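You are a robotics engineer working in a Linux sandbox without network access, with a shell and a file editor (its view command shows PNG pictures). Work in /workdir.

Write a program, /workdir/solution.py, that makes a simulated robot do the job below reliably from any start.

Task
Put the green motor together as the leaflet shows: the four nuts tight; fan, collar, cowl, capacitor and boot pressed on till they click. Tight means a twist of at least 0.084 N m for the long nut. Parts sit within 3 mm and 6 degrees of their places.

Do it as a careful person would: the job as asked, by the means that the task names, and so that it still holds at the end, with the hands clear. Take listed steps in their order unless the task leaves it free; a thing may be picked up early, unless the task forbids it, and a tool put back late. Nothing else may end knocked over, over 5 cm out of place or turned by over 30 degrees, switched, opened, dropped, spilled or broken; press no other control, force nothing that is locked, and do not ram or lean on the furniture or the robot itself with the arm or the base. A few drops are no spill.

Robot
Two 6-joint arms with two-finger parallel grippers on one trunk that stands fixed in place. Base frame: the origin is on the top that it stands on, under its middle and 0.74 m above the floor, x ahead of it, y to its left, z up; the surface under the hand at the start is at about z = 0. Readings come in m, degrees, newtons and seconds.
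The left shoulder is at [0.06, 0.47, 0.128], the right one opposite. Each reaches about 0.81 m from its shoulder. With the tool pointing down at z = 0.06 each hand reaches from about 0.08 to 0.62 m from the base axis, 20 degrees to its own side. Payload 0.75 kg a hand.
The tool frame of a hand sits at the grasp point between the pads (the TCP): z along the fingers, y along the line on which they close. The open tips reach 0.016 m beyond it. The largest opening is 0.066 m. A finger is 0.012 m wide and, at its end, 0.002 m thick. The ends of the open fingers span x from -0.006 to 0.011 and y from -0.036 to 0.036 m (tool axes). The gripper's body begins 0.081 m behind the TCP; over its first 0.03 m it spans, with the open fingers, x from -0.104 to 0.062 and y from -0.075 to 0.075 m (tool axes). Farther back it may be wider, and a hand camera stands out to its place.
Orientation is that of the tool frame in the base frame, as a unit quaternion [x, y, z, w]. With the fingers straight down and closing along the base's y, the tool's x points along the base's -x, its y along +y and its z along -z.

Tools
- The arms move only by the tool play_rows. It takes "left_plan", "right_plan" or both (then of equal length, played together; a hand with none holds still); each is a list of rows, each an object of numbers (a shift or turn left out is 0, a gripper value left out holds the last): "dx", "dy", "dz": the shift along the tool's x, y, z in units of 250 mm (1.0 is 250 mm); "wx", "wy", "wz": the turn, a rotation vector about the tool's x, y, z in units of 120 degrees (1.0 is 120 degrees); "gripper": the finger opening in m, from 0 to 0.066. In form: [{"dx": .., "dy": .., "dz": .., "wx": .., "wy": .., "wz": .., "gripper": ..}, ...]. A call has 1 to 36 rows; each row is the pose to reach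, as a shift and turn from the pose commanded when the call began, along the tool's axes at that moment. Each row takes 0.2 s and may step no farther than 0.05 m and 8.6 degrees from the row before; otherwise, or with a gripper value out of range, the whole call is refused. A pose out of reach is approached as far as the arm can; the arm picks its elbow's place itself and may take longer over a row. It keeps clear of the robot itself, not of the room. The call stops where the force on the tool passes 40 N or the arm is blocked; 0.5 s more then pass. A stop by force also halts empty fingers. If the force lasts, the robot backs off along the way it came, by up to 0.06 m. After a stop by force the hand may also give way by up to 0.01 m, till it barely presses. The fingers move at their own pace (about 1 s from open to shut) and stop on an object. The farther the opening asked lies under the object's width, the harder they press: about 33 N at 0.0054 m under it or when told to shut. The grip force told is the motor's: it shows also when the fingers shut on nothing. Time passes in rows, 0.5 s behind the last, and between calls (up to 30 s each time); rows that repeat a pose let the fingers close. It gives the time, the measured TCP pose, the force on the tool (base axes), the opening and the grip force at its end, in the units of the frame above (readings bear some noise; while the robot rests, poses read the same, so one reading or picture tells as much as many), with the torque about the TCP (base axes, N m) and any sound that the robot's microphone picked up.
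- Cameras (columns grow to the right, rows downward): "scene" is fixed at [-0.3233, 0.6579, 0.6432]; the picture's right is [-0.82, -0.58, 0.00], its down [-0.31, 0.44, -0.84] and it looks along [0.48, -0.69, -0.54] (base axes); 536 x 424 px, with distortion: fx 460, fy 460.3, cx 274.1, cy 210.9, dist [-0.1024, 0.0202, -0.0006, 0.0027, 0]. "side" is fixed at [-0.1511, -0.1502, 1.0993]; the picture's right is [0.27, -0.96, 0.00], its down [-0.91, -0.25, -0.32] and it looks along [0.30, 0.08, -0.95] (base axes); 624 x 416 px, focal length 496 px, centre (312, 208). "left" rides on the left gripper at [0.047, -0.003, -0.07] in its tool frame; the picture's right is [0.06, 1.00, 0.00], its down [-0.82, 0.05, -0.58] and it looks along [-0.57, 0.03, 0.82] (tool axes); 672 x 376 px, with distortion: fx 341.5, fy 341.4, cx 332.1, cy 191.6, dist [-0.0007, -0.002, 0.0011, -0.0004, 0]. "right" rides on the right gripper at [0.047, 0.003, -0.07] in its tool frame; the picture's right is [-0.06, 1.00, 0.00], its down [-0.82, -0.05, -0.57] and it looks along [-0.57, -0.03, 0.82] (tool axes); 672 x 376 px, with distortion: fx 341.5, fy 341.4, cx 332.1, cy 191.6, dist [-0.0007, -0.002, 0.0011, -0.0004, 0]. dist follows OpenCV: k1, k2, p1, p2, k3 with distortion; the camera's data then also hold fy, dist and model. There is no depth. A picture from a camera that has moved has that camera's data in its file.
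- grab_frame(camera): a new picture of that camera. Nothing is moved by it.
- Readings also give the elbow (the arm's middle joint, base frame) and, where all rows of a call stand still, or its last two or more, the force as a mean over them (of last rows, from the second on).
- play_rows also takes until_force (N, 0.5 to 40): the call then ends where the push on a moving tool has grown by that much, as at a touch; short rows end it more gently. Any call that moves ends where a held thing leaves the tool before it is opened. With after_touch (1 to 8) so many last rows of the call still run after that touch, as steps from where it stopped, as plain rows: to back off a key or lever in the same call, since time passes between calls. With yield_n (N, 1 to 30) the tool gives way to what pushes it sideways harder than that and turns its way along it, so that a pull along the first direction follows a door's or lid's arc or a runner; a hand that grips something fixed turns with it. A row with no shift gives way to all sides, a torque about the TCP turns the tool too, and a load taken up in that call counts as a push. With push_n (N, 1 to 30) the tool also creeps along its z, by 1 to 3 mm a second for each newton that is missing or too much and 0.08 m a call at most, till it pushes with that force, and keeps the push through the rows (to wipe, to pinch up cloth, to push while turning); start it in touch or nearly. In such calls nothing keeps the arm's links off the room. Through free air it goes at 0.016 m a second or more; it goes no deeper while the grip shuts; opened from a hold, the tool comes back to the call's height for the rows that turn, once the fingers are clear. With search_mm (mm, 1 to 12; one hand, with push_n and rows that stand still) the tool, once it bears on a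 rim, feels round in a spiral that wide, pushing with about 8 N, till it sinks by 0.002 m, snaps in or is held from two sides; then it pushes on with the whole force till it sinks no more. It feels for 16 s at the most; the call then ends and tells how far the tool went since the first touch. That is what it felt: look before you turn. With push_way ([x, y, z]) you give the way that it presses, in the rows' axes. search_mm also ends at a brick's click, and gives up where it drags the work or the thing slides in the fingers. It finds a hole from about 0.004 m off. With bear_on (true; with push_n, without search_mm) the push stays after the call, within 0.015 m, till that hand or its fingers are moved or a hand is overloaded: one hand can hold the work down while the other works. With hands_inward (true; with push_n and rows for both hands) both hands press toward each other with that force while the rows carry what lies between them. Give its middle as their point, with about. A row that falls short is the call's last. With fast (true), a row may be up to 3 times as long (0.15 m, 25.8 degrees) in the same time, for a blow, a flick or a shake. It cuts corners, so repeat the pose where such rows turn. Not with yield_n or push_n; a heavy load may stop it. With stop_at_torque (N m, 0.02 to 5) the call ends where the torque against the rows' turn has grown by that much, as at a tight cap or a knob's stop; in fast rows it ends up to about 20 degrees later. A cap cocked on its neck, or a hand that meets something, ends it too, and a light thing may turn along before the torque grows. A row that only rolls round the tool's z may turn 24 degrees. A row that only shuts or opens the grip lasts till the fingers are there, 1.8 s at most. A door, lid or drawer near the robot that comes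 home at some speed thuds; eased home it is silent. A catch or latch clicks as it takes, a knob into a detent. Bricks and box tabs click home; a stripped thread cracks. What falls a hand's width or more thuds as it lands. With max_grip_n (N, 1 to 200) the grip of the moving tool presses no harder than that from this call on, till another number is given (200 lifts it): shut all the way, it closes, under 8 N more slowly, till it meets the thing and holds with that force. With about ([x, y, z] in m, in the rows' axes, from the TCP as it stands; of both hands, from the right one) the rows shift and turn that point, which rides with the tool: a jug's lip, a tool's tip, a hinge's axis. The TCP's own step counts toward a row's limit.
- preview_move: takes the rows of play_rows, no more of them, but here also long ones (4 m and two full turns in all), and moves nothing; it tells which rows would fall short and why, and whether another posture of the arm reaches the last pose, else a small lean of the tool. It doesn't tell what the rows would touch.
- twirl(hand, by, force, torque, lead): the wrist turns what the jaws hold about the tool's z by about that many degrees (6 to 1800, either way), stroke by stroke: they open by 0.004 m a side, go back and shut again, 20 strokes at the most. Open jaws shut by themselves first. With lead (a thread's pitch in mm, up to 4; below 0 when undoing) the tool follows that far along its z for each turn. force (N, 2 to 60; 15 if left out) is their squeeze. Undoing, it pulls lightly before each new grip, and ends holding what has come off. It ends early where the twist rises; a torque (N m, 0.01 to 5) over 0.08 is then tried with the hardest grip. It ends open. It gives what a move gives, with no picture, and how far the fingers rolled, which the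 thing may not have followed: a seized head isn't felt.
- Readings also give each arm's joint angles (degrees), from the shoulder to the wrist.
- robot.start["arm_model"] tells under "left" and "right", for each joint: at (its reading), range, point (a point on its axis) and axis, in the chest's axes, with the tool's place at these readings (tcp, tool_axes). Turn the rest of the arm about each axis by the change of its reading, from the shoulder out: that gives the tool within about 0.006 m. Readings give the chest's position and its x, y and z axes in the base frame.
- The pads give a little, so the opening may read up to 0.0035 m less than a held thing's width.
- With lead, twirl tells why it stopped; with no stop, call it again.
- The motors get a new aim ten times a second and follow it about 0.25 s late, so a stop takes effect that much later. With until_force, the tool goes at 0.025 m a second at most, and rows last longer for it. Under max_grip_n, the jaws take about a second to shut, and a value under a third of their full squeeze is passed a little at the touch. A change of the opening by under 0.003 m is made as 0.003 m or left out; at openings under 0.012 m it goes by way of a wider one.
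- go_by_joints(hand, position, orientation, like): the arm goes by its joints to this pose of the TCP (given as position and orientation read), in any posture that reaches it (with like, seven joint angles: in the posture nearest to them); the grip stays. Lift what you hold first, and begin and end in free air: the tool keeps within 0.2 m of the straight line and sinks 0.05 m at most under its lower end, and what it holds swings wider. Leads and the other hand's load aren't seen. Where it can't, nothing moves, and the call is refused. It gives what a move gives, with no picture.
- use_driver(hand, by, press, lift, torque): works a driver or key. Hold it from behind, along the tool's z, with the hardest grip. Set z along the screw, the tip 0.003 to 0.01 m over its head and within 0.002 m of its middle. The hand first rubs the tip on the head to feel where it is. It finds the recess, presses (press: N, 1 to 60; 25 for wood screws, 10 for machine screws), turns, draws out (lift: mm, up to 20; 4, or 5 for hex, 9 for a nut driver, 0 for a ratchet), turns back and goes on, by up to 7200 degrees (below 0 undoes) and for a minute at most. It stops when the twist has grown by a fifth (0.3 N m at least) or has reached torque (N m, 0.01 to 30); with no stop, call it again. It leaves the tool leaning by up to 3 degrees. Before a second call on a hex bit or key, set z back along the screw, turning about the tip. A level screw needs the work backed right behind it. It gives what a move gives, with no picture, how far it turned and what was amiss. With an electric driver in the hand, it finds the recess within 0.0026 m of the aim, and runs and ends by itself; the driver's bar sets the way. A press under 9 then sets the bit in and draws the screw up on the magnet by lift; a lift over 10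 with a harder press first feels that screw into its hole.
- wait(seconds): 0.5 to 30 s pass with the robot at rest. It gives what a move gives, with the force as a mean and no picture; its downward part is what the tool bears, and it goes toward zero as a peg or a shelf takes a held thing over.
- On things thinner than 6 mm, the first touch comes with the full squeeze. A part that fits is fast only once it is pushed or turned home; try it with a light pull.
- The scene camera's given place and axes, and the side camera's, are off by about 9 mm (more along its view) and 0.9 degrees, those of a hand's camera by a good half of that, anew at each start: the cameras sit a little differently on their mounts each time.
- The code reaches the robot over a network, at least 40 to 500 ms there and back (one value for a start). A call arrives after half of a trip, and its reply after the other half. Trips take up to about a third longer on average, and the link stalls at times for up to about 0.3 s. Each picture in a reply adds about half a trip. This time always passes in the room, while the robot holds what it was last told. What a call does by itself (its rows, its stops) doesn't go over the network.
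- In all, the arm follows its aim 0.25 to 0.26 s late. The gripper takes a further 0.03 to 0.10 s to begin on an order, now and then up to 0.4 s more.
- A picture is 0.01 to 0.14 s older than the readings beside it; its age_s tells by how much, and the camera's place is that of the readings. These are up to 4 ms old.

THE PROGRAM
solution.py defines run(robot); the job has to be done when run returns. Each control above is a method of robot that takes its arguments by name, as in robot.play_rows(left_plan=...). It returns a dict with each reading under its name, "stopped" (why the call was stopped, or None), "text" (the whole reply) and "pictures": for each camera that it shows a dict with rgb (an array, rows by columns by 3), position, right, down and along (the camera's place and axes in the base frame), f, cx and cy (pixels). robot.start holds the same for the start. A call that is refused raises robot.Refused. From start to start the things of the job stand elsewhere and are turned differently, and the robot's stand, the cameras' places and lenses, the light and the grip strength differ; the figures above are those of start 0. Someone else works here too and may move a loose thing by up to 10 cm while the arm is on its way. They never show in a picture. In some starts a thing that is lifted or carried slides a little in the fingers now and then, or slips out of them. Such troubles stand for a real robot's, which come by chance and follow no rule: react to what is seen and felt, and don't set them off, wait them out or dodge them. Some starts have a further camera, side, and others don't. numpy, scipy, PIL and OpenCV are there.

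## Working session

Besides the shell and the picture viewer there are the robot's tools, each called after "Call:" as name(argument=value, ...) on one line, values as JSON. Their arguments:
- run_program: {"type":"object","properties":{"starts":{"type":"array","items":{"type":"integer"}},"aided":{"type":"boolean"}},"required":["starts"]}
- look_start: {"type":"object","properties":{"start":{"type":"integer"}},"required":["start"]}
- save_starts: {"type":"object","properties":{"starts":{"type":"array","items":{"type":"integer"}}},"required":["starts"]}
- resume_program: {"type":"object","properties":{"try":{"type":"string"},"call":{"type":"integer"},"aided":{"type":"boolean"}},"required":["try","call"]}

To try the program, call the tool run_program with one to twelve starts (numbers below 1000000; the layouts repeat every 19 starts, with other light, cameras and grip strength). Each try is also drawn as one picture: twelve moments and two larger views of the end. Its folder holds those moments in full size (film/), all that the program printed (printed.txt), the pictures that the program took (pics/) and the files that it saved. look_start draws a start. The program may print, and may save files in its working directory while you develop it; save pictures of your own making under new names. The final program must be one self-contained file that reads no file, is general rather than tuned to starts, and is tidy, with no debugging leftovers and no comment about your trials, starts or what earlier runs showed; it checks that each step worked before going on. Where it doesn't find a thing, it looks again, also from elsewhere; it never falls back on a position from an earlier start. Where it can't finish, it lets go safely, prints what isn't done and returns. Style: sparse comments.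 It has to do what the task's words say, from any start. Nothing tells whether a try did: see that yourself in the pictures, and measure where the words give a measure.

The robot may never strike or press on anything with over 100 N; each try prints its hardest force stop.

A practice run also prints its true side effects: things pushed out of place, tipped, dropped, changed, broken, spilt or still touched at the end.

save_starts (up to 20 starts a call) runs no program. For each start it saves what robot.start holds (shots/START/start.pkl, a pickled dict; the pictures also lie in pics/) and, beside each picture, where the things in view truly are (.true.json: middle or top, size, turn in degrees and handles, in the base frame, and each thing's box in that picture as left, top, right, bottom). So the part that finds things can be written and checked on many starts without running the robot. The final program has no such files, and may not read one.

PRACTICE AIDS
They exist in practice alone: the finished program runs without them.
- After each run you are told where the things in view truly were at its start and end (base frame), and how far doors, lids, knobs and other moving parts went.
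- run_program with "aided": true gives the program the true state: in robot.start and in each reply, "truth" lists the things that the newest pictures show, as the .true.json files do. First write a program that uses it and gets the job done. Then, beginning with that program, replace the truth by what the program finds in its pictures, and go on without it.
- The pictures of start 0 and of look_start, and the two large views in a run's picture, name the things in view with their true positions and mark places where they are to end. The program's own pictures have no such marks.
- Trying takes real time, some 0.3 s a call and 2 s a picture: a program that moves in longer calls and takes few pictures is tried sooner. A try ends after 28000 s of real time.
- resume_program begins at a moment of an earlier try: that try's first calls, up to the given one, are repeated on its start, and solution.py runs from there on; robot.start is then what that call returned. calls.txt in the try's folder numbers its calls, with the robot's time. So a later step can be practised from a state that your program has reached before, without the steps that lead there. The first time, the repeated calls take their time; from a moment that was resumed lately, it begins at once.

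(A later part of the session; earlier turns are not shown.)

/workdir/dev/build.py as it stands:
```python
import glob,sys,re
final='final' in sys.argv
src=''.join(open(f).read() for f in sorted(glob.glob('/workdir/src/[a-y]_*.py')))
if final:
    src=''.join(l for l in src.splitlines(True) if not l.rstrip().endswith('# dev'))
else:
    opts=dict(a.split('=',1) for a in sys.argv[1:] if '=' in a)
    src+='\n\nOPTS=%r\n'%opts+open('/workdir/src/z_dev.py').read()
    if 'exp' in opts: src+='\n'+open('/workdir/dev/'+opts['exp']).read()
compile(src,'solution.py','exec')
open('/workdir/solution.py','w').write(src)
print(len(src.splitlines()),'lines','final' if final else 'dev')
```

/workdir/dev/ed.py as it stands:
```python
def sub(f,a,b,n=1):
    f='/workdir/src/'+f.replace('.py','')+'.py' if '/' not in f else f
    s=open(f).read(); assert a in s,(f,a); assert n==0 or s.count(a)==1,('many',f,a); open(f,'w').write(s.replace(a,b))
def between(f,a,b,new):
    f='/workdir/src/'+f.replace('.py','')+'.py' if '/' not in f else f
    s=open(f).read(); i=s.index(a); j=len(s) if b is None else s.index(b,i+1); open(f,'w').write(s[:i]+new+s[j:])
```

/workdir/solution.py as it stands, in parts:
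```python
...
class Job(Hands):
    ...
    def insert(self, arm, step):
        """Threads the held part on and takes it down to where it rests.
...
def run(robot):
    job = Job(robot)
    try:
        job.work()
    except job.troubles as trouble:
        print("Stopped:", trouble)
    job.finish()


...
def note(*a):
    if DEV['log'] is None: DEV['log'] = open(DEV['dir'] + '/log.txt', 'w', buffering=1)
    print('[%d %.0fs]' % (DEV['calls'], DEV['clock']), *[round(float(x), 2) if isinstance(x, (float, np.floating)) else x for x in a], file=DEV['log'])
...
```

```bash
cd /workdir; grep -v "# dev$" src/d_view.py
```

```text
# ---------------------------------------------------------------- pictures

BENCH_TINT = np.array([0.95, 1.0, 1.05])
# hue, its tolerance, and the ramps of saturation and brightness
COLOURS = {"copper": (20, 8, (0.3, 0.5), (0.3, 0.5)), "green": (147, 22, (0.14, 0.24), (0.2, 0.4)),
           "wood": (30, 7, (0.2, 0.3), (0.5, 0.7)), "yellow": (56, 15, (0.2, 0.38), (0.9, 1.2)),
           "brass": (45, 12, (0.06, 0.2), (0.4, 0.6)), "red": (2, 10, (0.25, 0.4), (0.7, 1.0)),
           "pink": (2, 16, (0.08, 0.2), (0.6, 0.9)), "blue": (220, 12, (0.28, 0.42), (0.7, 1.0)),
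           "white": (0, 180, (0.3, 0.2), (1.15, 1.35)), "black": (0, 180, (0.5, 0.35), (0.92, 0.72)),
           "steel": (0, 180, (0.3, 0.18), (0.95, 1.25)), "grey": (0, 180, (0.35, 0.25), (0.5, 0.7)),
           "gleam": (68, 25, (0.02, 0.07), (0.95, 1.15))}


def on_bench(points):
    return (np.abs(points[..., 0] - 155) < 295) & (np.abs(points[..., 1]) < 535)


class View:
    """One picture with its lens. Points are given in the camera's own frame."""

    def __init__(self, picture):
        self.rgb = np.asarray(picture["rgb"])
        self.size = np.array(self.rgb.shape[1::-1])
        self.focal = np.array([picture["f"], picture.get("fy", picture["f"])], float)
        self.centre = np.array([picture["cx"], picture["cy"]], float)
        self.lens = np.array(picture.get("dist", [0] * 5), float)
        axes = np.array([picture["right"], picture["down"], picture["along"]], float).T
        self.told = pose(1000 * np.asarray(picture["position"]), Rotation.from_matrix(axes).as_matrix())
        self.camera = self.told
        self.screens, self.clutter, self.fits, self.doubts = [], [], {}, {}

    def bend(self, flat):
        x, y = flat[..., 0], flat[..., 1]
        k1, k2, p1, p2, k3 = self.lens
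        r = np.minimum(x * x + y * y, 2.0)
        gain = 1 + r * (k1 + r * (k2 + r * k3))
        return np.stack([x * gain + 2 * p1 * x * y + p2 * (r + 2 * x * x),
                         y * gain + p1 * (r + 2 * y * y) + 2 * p2 * x * y], -1)

    def project(self, points):
        return self.bend(points[..., :2] / np.maximum(points[..., 2:], 1e-3)) * self.focal + self.centre

    def pixels(self, points):
        """Where points of the base frame show."""
        return self.project(carry(inverse(self.camera), points))

    def rays(self, pixels):
        bent = (np.asarray(pixels, float) - self.centre) / self.focal
        flat = bent
        for _ in range(6):
            flat = flat + bent - self.bend(flat)
        return unit(np.concatenate([flat, np.ones_like(flat[..., :1])], -1)) @ self.camera[:3, :3].T

    def on_level(self, pixels, z):
        rays, eye = self.rays(pixels), self.camera[:3, 3]
        return eye + rays * (z - eye[2]) / np.minimum(rays[..., 2:], -1e-3)

    def inside(self, pixels, margin=3):
        return ((pixels > margin) & (pixels < self.size - 1 - margin)).all(-1)

    @property
    @lru_cache(1)
    def image(self):
        return cv2.GaussianBlur(self.rgb.astype(np.float32), (0, 0), 0.7)

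    def sample(self, pixels):
        grid = np.asarray(pixels, np.float32)
        grid = grid[None] if grid.ndim == 2 else grid
        values = cv2.remap(self.image, grid[..., 0], grid[..., 1], cv2.INTER_LINEAR, borderMode=cv2.BORDER_REPLICATE)
        return values.reshape(np.shape(pixels)[:-1] + (3,))

    @property
    @lru_cache(1)
    def gaps(self):
        """For twelve directions, each pixel's distance from the nearest edge that runs that way."""
        grey = self.image.mean(-1, keepdims=True)
        layers = np.dstack([grey, 1.4 * (self.image - grey)])
        dx, dy = cv2.Sobel(layers, -1, 1, 0), cv2.Sobel(layers, -1, 0, 1)
        best = (dx ** 2 + dy ** 2).argmax(-1)[..., None]
        slope = np.concatenate([np.take_along_axis(d, best, -1) for d in (dx, dy)], -1)
        lines = cv2.Canny(slope[..., 0].astype(np.int16), slope[..., 1].astype(np.int16), 20, 36, L2gradient=True) > 0
        bins = [direction_bins(slope, shift) for shift in (-1, 0, 1)]
        return np.array([cv2.distanceTransform(np.uint8(~(lines & np.any([b == k for b in bins], 0))), cv2.DIST_L2, 3)
                         for k in range(12)])

    def cover(self, shapes, margin=0):
        """The pixels that these shapes, placed in the camera's frame, may cover."""
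        mask = np.zeros(self.rgb.shape[:2], np.uint8)
        for solids, place in shapes:
            for solid in solids:
                points = carry(place, solid.hull)
                points = points[points[:, 2] > 0.25 * norm(points, axis=1)]
                if len(points) > 2:
                    cv2.fillConvexPoly(mask, cv2.convexHull(np.rint(self.project(points)).astype(np.int32)), 1)
        return cv2.dilate(mask, np.ones((2 * margin + 1,) * 2)) > 0

    @property
    @lru_cache(1)
    def tones(self):
        """Hue, saturation and brightness, taken against the bench top."""
        rows, columns = np.mgrid[:self.size[1], :self.size[0]].astype(np.float32)
        grid = np.dstack([columns, rows])[4::8, 4::8]
        floor = self.on_level(grid, 0)
        bare = ~self.cover(self.screens, 4)[4::8, 4::8] & on_bench(floor)
        values = self.image[4::8, 4::8] + 1
        bare &= np.ptp(values, axis=-1) < 0.3 * values.max(-1)
        bare &= ~self.cover(self.clutter)[4::8, 4::8]
        if bare.sum() < 40:
            bare[:] = True
        values = np.log(values[bare])
        x, y = columns / len(rows[0]) - 0.5, rows / len(rows[0]) - 0.3
        terms = np.dstack([1 + 0 * x, x, y, x * x, x * y, y * y])
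        known, level = terms[4::8, 4::8][bare], values.mean(1)
        base, surface = np.median(level), np.zeros(6)
        for _ in range(5):
            weight = 1 / (1 + ((level - base - known @ surface) / 0.07) ** 2) ** 2
            surface = np.linalg.solve(known.T @ (weight[:, None] * known) + 0.1 * np.eye(6),
                                      known.T @ (weight * (level - base)))
        cast = np.average(values - level[:, None], 0, weight) - np.log(BENCH_TINT)
        light = np.exp(np.float32(base) + (terms @ np.float32(surface)).clip(-0.3, 0.3))
        return cv2.split(cv2.cvtColor(self.image / light[..., None] / np.float32(np.exp(cast)), cv2.COLOR_RGB2HSV))

    @lru_cache(12)
    def colour(self, name):
        """How well each pixel suits a colour, from 0 to 1. A pale gleam right beside brass is brass too."""
        hue, saturation, brightness = self.tones
        middle, width, (s0, s1), (b0, b1) = COLOURS[name]
        suits = ramp(np.abs(wrap(hue - middle)), width + 6, width) * ramp(saturation, s0, s1) * ramp(brightness, b0, b1)
        return np.maximum(suits, self.colour("gleam") * cv2.dilate(suits, np.ones((7, 7)))) if name == "brass" else suits

    def edges(self, pixels, normals, reach, pitch=0.5):
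        """Offsets along the normals at which the colour changes across them, and how strongly."""
        half = int(np.ceil(reach / pitch)) + 2
        steps = pitch * np.arange(-half, half + 1)
        line = pixels[:, None] + steps[None, :, None] * normals[:, None]
        beside = (normals[:, ::-1] * [1, -1])[:, None]
        one, middle, other = (self.sample(line + k * beside) for k in (-1, 0, 1))
        profile = (one + middle + other) / 3
        across = contrast((profile[:, 2:] - profile[:, :-2]) / (2 * pitch))
        strength = np.sqrt(np.maximum(across - 2 * contrast((one - other)[:, 1:-1] / 2), 0))
        low, mid, high = across[:, :-2] ** 0.5, across[:, 1:-1] ** 0.5, across[:, 2:] ** 0.5
        peak = (mid > low) & (mid >= high) & (strength[:, 1:-1] > 1.5)
        offsets = steps[2:-2] + 0.5 * pitch * (low - high) / np.minimum(low - 2 * mid + high, -1e-6)
        return np.where(peak, offsets, 0), np.where(peak, strength[:, 1:-1], 0)

    def trace(self, solids, place, others=(), spacing=3.5):
        """The visible lines of a shape: its own points, their pixels and the outward normals there."""
        eye = inverse(place)[:3, 3]
        points, tangents, outward = outline(solids, eye, spacing * norm(eye) / self.focal[0])
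        seen = carry(place, points)
        pixels = self.project(seen)
        along = unit(self.project(carry(place, points + 0.1 * tangents)) - pixels)
        normals = along[:, ::-1] * [1, -1]
        side = ((self.project(carry(place, points + 0.1 * outward)) - pixels) * normals).sum(1)
        normals *= np.where(side < 0, -1, 1)[:, None]
        keep = self.inside(pixels) & (seen[:, 2] > 10)
        keep[keep] = ~screened(others, carry(place, points + 0.15 * outward)[keep])
        return points[keep], pixels[keep], normals[keep], keep.mean()


def direction_bins(normals, shift=0.0):
    return np.rint(np.arctan2(normals[..., 1], normals[..., 0]) * 12 / np.pi + shift).astype(int) % 12


def ramp(value, low, high):
    return np.clip((value - low) / (high - low), 0, 1)


def contrast(change):
    grey = change.mean(-1)
    return grey ** 2 + 2 * ((change - grey[..., None]) ** 2).sum(-1)


def screened(others, points):
    """Which points of the camera's frame lie behind these shapes."""
    out = np.zeros(len(points), bool)
    for solids, place in others:
        back = inverse(place)
        out |= hidden(solids, carry(back, points), back[:3, 3])
    return out


class Fit:
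    """A shape fitted to the edges of a picture.

    place is its pose in the camera's frame; spread is the covariance of a step in its own axes.
    """

    def __init__(self, view, solids, place, spread, reach=4.0, others=(), start=None):
        self.view, self.solids, self.others = view, solids, others
        self.guess, self.place = place, place if start is None else start
        self.score, self.count, self.share, self.swell = 0.0, 0, 0.0, 0.0
        prior = np.zeros((7, 7))
        prior[:6, :6] = np.linalg.inv(spread + 1e-6 * np.eye(6))
        prior[6, 6] = 0.25 ** -2
        while self.settle(prior, reach) and reach > 1.6:
            reach = max(1.6, 0.6 * reach)

    def settle(self, prior, reach):
        points, pixels, normals, self.share = self.view.trace(self.solids, self.place, self.others)
        self.points, self.count = points, len(points)
        if self.count < 10:
            self.score = 0.0
            return False
        offsets, strength = self.view.edges(pixels, normals, reach + 1)
        merit = strength / (strength + 8)
        slopes = np.array([((self.view.project(carry(nudged(self.place, n), points)) - pixels) * normals).sum(1)
                           for n in np.eye(6) * 0.05]).T / 0.05
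        slopes = np.c_[slopes, np.ones(self.count)]
        start = np.r_[step_between(self.guess, self.place), 0]
        step = np.r_[np.zeros(6), self.swell]
        worth = min(1.0, 40 / self.count) / 0.5 ** 2
        for width in reach * np.array([0.7, 0.6, 0.5, 0.45, 0.45]):
            miss = offsets - (slopes @ step)[:, None]
            likely = merit * np.exp(-0.5 * (miss / width) ** 2)
            best = np.arange(self.count), likely.argmax(1)
            weight = worth * likely[best] / (likely[best] + 0.15)
            normal = slopes.T @ (weight[:, None] * slopes)
            pull = slopes.T @ (weight * offsets[best])
            step = np.linalg.solve(normal + prior, pull - prior @ start)
        self.hits = (np.abs(offsets[best] - slopes @ step) < 0.9) & (strength[best] > 2)
        self.score = float(np.mean(np.where(self.hits, strength[best] / (strength[best] + 1), 0)))
        self.place, self.swell = nudged(self.place, step[:6]), step[6]
        pull = pull - normal[:, :6] @ step[:6]
        gain = normal[:6, 6] / (normal[6, 6] + prior[6, 6])
        self.information = normal[:6, :6] - np.outer(gain, normal[6, :6])
        self.pull = pull[:6] - gain * pull[6]
        return True


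def search(view, solids, place, spread, others=(), paint=None, count=500):
    """Samples poses round a doubtful one; gives the merit and the pose that suits edges and colours best."""
    points, pixels, normals, _ = view.trace(solids, place, others, spacing=4.0)
    if len(points) < 8:
        return 0.0, place
    random = np.random.default_rng(0)
    chosen = random.permutation(len(points))[:160]
    points, pixels, bins = points[chosen], pixels[chosen], direction_bins(normals[chosen])

    def shown(steps, points):
        moved = points + steps[:, None, :3] + np.cross(np.radians(steps[:, None, 3:]), points)
        where = np.rint(view.project(carry(place, moved))).astype(int).clip(0, view.size - 1)
        return where[..., 1], where[..., 0]

    def rate(steps, width):
        merit = np.exp(-0.5 * (view.gaps[(bins, *shown(steps, points))] / width) ** 2).sum(1) / (len(points) + 4)
        for colour, spots in paint or ():
            merit += 0.6 * view.colour(colour)[shown(steps, spots)].mean(1) / len(paint)
        return merit - 0.004 * ((steps @ prior) * steps).sum(1)

    slopes = np.array([(view.project(carry(nudged(place, n), points)) - pixels).ravel() for n in 0.05 * np.eye(6)])
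    stiffness = slopes @ slopes.T / 0.05 ** 2 / len(points)
    prior = np.linalg.inv(spread + 1e-6 * np.eye(6))
    doubt = np.sqrt(np.trace(stiffness @ spread))
    steps = random.normal(size=(4 * count, 6)) @ np.linalg.cholesky(spread + 1e-6 * np.eye(6)).T
    for width in np.geomspace(np.clip(doubt / 4, 1.5, 6), 1.0, 3 + int(min(doubt / 4, 5))):
        merit = np.concatenate([rate(batch, width) for batch in np.array_split(steps, len(steps) // 300 + 1)])
        best = steps[np.argsort(-merit)[:count // 20]]
        scatter = np.linalg.cholesky(np.linalg.inv(4 * prior + stiffness / (0.7 * width) ** 2))
        steps = np.vstack([best, np.repeat(best, 20, 0) + random.normal(size=(20 * len(best), 6)) @ scatter.T])
    return merit.max(), nudged(place, best[0])
```

```bash
cd /workdir; grep -v "# dev$" src/e_world.py
```

```text
# ---------------------------------------------------------------- what is where

def variances(*deviations):
    return np.diag(np.square(np.hstack(deviations).astype(float)))


class Filter:
    """A Kalman filter over the errors of both arms and of the things' poses."""

    def __init__(self):
        self.spread = np.zeros((0, 0))
        self.members = []

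    def enter(self, member, spread):
        size = len(self.spread)
        member.span = slice(size, size + len(spread))
        self.spread = np.pad(self.spread, (0, len(spread)))
        self.members.append(member)
        self.reset(member, spread)

    def reset(self, member, spread, parent=None):
        """Starts a member anew, by itself or as riding on a parent."""
        self.spread[member.span] = self.spread[:, member.span] = 0
        if parent:
            link = transfer(inverse(member.pose) @ parent.pose)
            self.spread[member.span] = link @ self.spread[parent.span]
            self.spread[:, member.span] = self.spread[:, parent.span] @ link.T
        self.spread[member.span, member.span] += spread

    def fade(self, span, keep, deviations):
        self.spread[span] *= keep
        self.spread[:, span] *= keep
        self.spread[span, span] += (1 - keep ** 2) * variances(deviations)

    def rows(self, *blocks):
        out = np.zeros((6, len(self.spread)))
        for member, block in blocks:
            out[:, member.span] = block
        return out

    def weigh(self, rows, expected, fit, blur):
        """The correction that a fit asks for, the doubt that it removes, and how surprising it is."""
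        offset = step_between(expected, fit.place)
        soften = np.linalg.inv(np.eye(6) + fit.information @ blur)
        information = soften @ fit.information
        vector = soften @ (fit.information @ offset + fit.pull)
        across = self.spread @ rows.T
        inner = np.linalg.inv(np.eye(6) + information @ rows @ across)
        weights = inner @ vector
        return across @ weights, across @ inner @ information @ across.T, weights @ rows @ across @ weights

    def correct(self, correction, certainty):
        self.spread -= (certainty + certainty.T) / 2
        for member in self.members:
            member.correct(correction[member.span])


class Thing:
    """A thing on the bench.

    glimpse is the eye that found it, till a second picture bears that out; last is where it was last known to be.
    Once it has fallen, sure sums up how much speaks for its being this way round.
    """

    def __init__(self, kind, place, state="loose"):
        self.kind, self.pose, self.state = kind, place, state
        self.missed = state == "lost"
        self.glimpse = self.last = None
        self.fallen, self.sure = False, 0.0

    def correct(self, step):
        self.pose = nudged(self.pose, step)

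    @property
    def middle(self):
        return carry(self.pose, self.kind.middle)


class Linkage:
    """An arm as it truly stands: its base and joints are offset, and the joints bend under weight and wander."""
    WANDER = (0.035, 0.045, 0.045, 0.06, 0.06, 0.06)

    def __init__(self, side, start, estimate):
        self.side, self.filter = side, estimate
        way = 1 if side == "left" else -1
        self.chain = Chain(1000 * np.array(start["chest position"]) + (60, 470 * way, 0), side == "left")
        self.nominal = copy.copy(self.chain)
        self.load = 0.0
        self.errors = np.zeros(18)
        self.q = None
        self.read(start)
        self.mount = pose()
        estimate.enter(self, variances((1.5, 1.5, 1.5, 3, 3, 2), (0.01, 0.04, 0.06, 0.25, 0.2, 0.1), self.WANDER,
                                       (5, 5, 5, 0.4, 0.4, 0.4), (5, 2, 0.8, 0.15, 0.4, 0.01)))

    def read(self, reply):
        side = self.side
        q = np.delete(np.array(reply[side + "_joint angles"], float), 2)
        place = 1000 * np.array(reply[side + "_position"])
        slopes = self.nominal.jacobian(q)[:3]
        q += slopes.T @ np.linalg.solve(slopes @ slopes.T + 4 * np.eye(3), place - self.nominal.tool(q)[:3, 3])
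        self.stand(q)
        self.width = 1000 * reply[side + "_grip_width"]
        self.force = np.array(reply[side + "_contact_force"], float)

    def stand(self, q):
        if self.q is not None:
            keep = np.exp(-norm(q - self.q) / 40)
            self.errors[12:] *= keep
            self.filter.fade(slice(self.span.start + 12, self.span.start + 18), keep, self.WANDER)
        self.q = q

    def correct(self, step):
        self.errors += step[:18]
        self.mount = nudged(self.mount, step[18:24])
        self.chain.base = nudged(self.chain.base, step[24:])

    def deviation(self, q):
        return self.errors[:6] + self.errors[6:12] * self.chain.moments(q, self.load) + self.errors[12:]

    @property
    def joints(self):
        return self.q + self.deviation(self.q)

    @property
    def tool(self):
        return self.chain.tool(self.joints)

    @property
    def camera(self):
        return self.tool @ self.mount

    def slopes(self):
        """How the camera's pose, in its own axes, depends on the errors."""
        own = np.kron(np.eye(2), self.tool[:3, :3].T) @ self.chain.jacobian(self.joints)
        joints = transfer(inverse(self.mount)) @ own
        base = transfer(inverse(self.camera) @ self.chain.base)
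        return np.hstack([joints, joints * self.chain.moments(self.q, self.load), joints, np.eye(6), base])


STANDING = variances(8, 8, 0.1, 0.1, 0.1, 15)


class World:
    """The things on the bench, kept up to date from pictures."""

    def __init__(self):
        self.filter = Filter()
        self.things, self.decoys = [], []

    def add(self, kind, place, state="loose", spread=STANDING):
        thing = Thing(kind, place, state)
        self.filter.enter(thing, spread)
        self.things.append(thing)
        return thing

    def put(self, thing, kind, place, spread=STANDING, glimpse=None):
        thing.kind, thing.pose, thing.state, thing.missed, thing.glimpse = kind, place, "loose", False, glimpse
        thing.last = thing.middle if glimpse is None else thing.last
        thing.fallen, thing.sure = thing.fallen or kind is not kind.base, 0.0
        self.filter.reset(thing, spread)

    def miss(self, thing):
        """Notes that a thing is not where it was booked; if it was only glimpsed there, that was a mistake."""
        thing.missed = True
        if thing.glimpse is not None:
            thing.state = "lost"
            self.decoys.append((thing.kind, thing.middle))

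    def of(self, kind, *states):
        return [t for t in self.things if t.kind.base is kind.base and (t.state in states or not states)]

    def present(self):
        return [t for t in self.things if t.state in ("loose", "placed", "fixed")]

    def certain(self, view):
        return [t for t in self.present() if not t.missed and t not in view.doubts]

    def ground(self, points):
        """The height at which a small thing rests there: on the bench or on the housing's plate."""
        on_plate = [(np.abs(carry(inverse(t.pose), points)[..., :2]) < PLATE).all(-1) for t in self.of(HOUSING)]
        return PLATE_TOP * sum(on_plate)

    def shapes(self, view, things):
        back = inverse(view.camera)
        return [(t.kind.solids, back @ t.pose) for t in things] + [(MAST + PEDESTALS, back)]

    def in_front(self, view, kind, place, thing=None):
        """The shapes that may hide a part of a thing at this place in the camera's frame."""
        middle, near = carry(place, kind.middle), []
        for other in self.present() if thing in self.things else self.certain(view):
            there = carry(inverse(view.camera), other.middle)
            cone = np.arcsin(min(1, other.kind.size / norm(there))) + np.arcsin(min(1, kind.size / norm(middle)))
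            if other is not thing and np.arccos(min(1, unit(there) @ unit(middle))) < cone:
                near.append(other)
        return view.screens + self.shapes(view, near)

    def expect(self, view, thing):
        place = inverse(view.camera) @ thing.pose
        rows = self.filter.rows((view.arm, -transfer(inverse(place)) @ view.arm.slopes()))
        if thing in self.things:
            rows[:, thing.span] = np.eye(6)
        return place, rows, rows @ self.filter.spread @ rows.T

    def accept(self, view, thing, fit, limit=30.0):
        place, rows, _ = self.expect(view, thing)
        sight = np.r_[inverse(place)[:3, 3] - thing.kind.middle, 0, 0, 0]
        blur = variances([0.12] * 3, [0.15] * 3) + np.outer(sight, sight) * (0.12 / thing.kind.radius + 0.002) ** 2
        correction, certainty, fit.surprise = self.filter.weigh(rows, place, fit, blur)
        if fit.surprise > limit:
            return False
        self.filter.correct(correction, certainty)
        view.camera = view.arm.camera
        return True

    def match(self, view, thing, extra=0.0):
        """Fits a thing near where it is expected."""
        place, _, spread = self.expect(view, thing)
        spread = 2 * spread + variances([0.3] * 3, [0.3] * 3) + extra
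        return locate(view, thing.kind, place, spread, self.in_front(view, thing.kind, place, thing))

    def either_way(self, view, thing):
        """Books a fallen part the other way round once the pictures suit that better."""
        kind, ways = thing.kind, []
        about = pose((2 * kind.middle[0], 0, 0), rz(180)) if kind.on_side else pose()
        for thing.kind, thing.pose in ((kind, thing.pose), (kind.twin, thing.pose @ about)):
            ways.append((thing.kind, thing.pose, self.match(view, thing, variances(1.5, 1.5, 0.1, 0.1, 0.1, 2))))
        counts, scores = np.array([(fit.count, fit.score) for *_, fit in ways]).T
        if counts.min() > 30 and scores.max() > 0.6:
            thing.sure += counts * (scores - 0.5) @ (1, -1) / counts.max()
        turned = bool(thing.sure < -0.03)
        thing.kind, thing.pose, _ = ways[turned]
        if turned:
            thing.sure = -thing.sure
            self.filter.reset(thing, STANDING)

    def calibrate_mount(self, view):
        """Finds the camera's place on the hand from the outlines of the empty fingers."""
        arm = view.arm
        solids, expected = finger_edges(arm.width), inverse(arm.mount)
        rows = self.filter.rows((arm, np.pad(-transfer(arm.mount), ((0, 0), (18, 6)))))
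        spread = 2 * rows @ self.filter.spread @ rows.T + variances([0.3] * 3, [0.1] * 3)
        fit = Fit(view, solids, expected, spread, start=search(view, solids, expected, spread, count=1500)[1])
        if fit.score < 0.75:
            return False
        self.filter.correct(*self.filter.weigh(rows, expected, fit, variances([0.4] * 3, [0.2] * 3))[:2])
        return True

    def candidates(self, view, kind):
        """Places where the picture has this kind's colour and nothing known stands."""
        colour, inner, outer, level = kind.paint[0]
        pitch = float(np.clip(outer / 8, 1.0, 4.0))
        xs, ys = np.arange(-150, 480, pitch), np.arange(-560, 560, pitch)
        pixels = np.empty((len(ys), len(xs), 2), np.float32)
        for rows in np.array_split(np.arange(len(ys)), 16):
            points = np.stack(np.meshgrid(xs, ys[rows], level), -1)[:, :, 0]
            points[..., 2] += self.ground(points) * (kind.size < 35)
            seen = carry(inverse(view.camera), points)
            pixels[rows] = np.where(seen[..., 2:] > 20, view.project(seen), -9)
        taken = self.shapes(view, [t for t in self.certain(view) if t.kind.height > 20 or t.kind.radius > kind.radius - 3])
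        raised = [([solid for solid in solids if solid.hull[:, 2].max() > 7], place) for solids, place in taken]
        free = ~view.cover(view.screens + raised, 1)
        suits, shown = (cv2.remap(np.float32(layer), pixels, None, cv2.INTER_LINEAR)
                        for layer in (view.colour(colour) * free, free))
        reach = kind.radius + 7
        radii = norm(np.dstack(np.mgrid[-reach:reach + pitch:pitch, -reach:reach + pitch:pitch]), axis=-1)
        band, beyond = (radii > inner - 0.5) & (radii < outer + 0.5), (radii > reach - 4) & (radii < reach)
        rest = (radii < inner - 2) | beyond if 2 < inner < 9 else beyond
        mean = lambda layer, kernel: cv2.filter2D(layer, -1, np.float32(kernel / kernel.sum()))
        response = (mean(suits, band) - mean(suits, rest)) / np.maximum(mean(shown, band), 0.6)
        peaks = (response > 0.3) & (response == cv2.dilate(response, np.ones((int(kind.radius / pitch) * 2 + 1,) * 2)))
        spots = [np.array([xs[j], ys[i], 0]) for i, j in np.argwhere(peaks)[np.argsort(-response[peaks])[:6]]]
        return [spot + self.ground(spot) * (kind.size < 35) * UP for spot in spots if on_bench(spot)]

    def examine(self, view, kind, spot):
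        """The best fit of a thing of this kind that rests on the bench near a spot."""
        extra = variances([2 + min(kind.radius, 80) / 10] * 2, 0.1, 0.1, 0.1, 6)
        yaws = np.arange(0, kind.period or 1, 15)
        fits = [self.match(view, Thing(kind, pose(spot, rz(yaw))), extra) for yaw in yaws]
        return max(fits, key=lambda fit: fit.score)

    def discover(self, view, kind):
        """Fits of things of this kind that are not known to stand there."""
        found = []
        for spot in self.candidates(view, kind):
            fit = self.examine(view, kind, spot)
            if fit.support > 0.6 and fit.paint > 0.5 and fit.share > 0.55:
                found.append(fit)
        return found


def locate(view, kind, place, spread, others):
    """Fits a kind of thing near a pose in the camera's frame, searching first if that is doubtful."""
    middle = carry(place, kind.middle)
    across = np.eye(3) - np.outer(unit(middle), unit(middle))
    motion = across @ place[:3, :3] @ transfer(pose(-kind.middle))[:3]
    doubt = np.sqrt(np.trace(motion @ spread @ motion.T)) * view.focal[0] / norm(middle)

    def paint(place):
        bands = [(colour, spots[~screened(others + [(kind.solids, place)], carry(place, spots + 0.5 * UP))
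                                & view.inside(view.project(carry(place, spots)))]) for colour, spots in kind.spots]
        return [band for band in bands if len(band[1]) > 3]

    start = search(view, kind.solids, place, spread, others, paint(place))[1] if doubt > 2 else place
    fit = Fit(view, kind.solids, place, spread, 3.0, others, start)
    fit.paint = min((view.colour(colour)[tuple(np.rint(view.project(carry(fit.place, spots))).astype(int).T[::-1])].mean()
                     for colour, spots in paint(fit.place)), default=0.0)
    fit.support = fit.score + 0.12 * ramp(fit.count, 90, 200)
    fit.merit = fit.support + fit.paint / 4
    return fit
```

```bash
cd /workdir; export OMP_NUM_THREADS=1 OPENBLAS_NUM_THREADS=1; cat > /tmp/e.py <<'EOF'
import sys; sys.path.insert(0, 'dev')
from ed import *
sub('i_job', '''    except job.troubles as trouble:
        print("Stopped:", trouble)
''', '''    except Exception as trouble:
        note(traceback.format_exc())  # dev
        print("Stopped:", trouble)
''')
EOF
python /tmp/e.py; python dev/build.py; timeout 500 python dev/fake.py 3 2>&1 | tail -3; python dev/build.py final; grep -n "note\|checkpoint\|DEV\|OPTS\|open(" solution.py | head; python -m pyflakes solution.py 2>&1 | head; awk '{ if (length($0)>m) m=length($0) } END {print m}' solution.py; cp -r src /tmp/src_033; cp solution.py /tmp/final_033.py
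```

```text
2603 lines dev
The motor is put together.
3 calls 467 sim 572 cpu 28 roto:L10/0.9 slin:R10/5.8 bear:L30/9.0 end:L10/2.3 nut:L0/3.7 nut:L0/4.9 nut:L0/4.8 RELAY nut:R0/4.1 dust:R0/3.0 spac:R10/3.1 fan:R20/3.1 coll:R0/3.8 cowl:R10/0.6 capa:R20/2.1 boot:R0/4.1
2464 lines final
python3.13: No module named pyflakes
142
```

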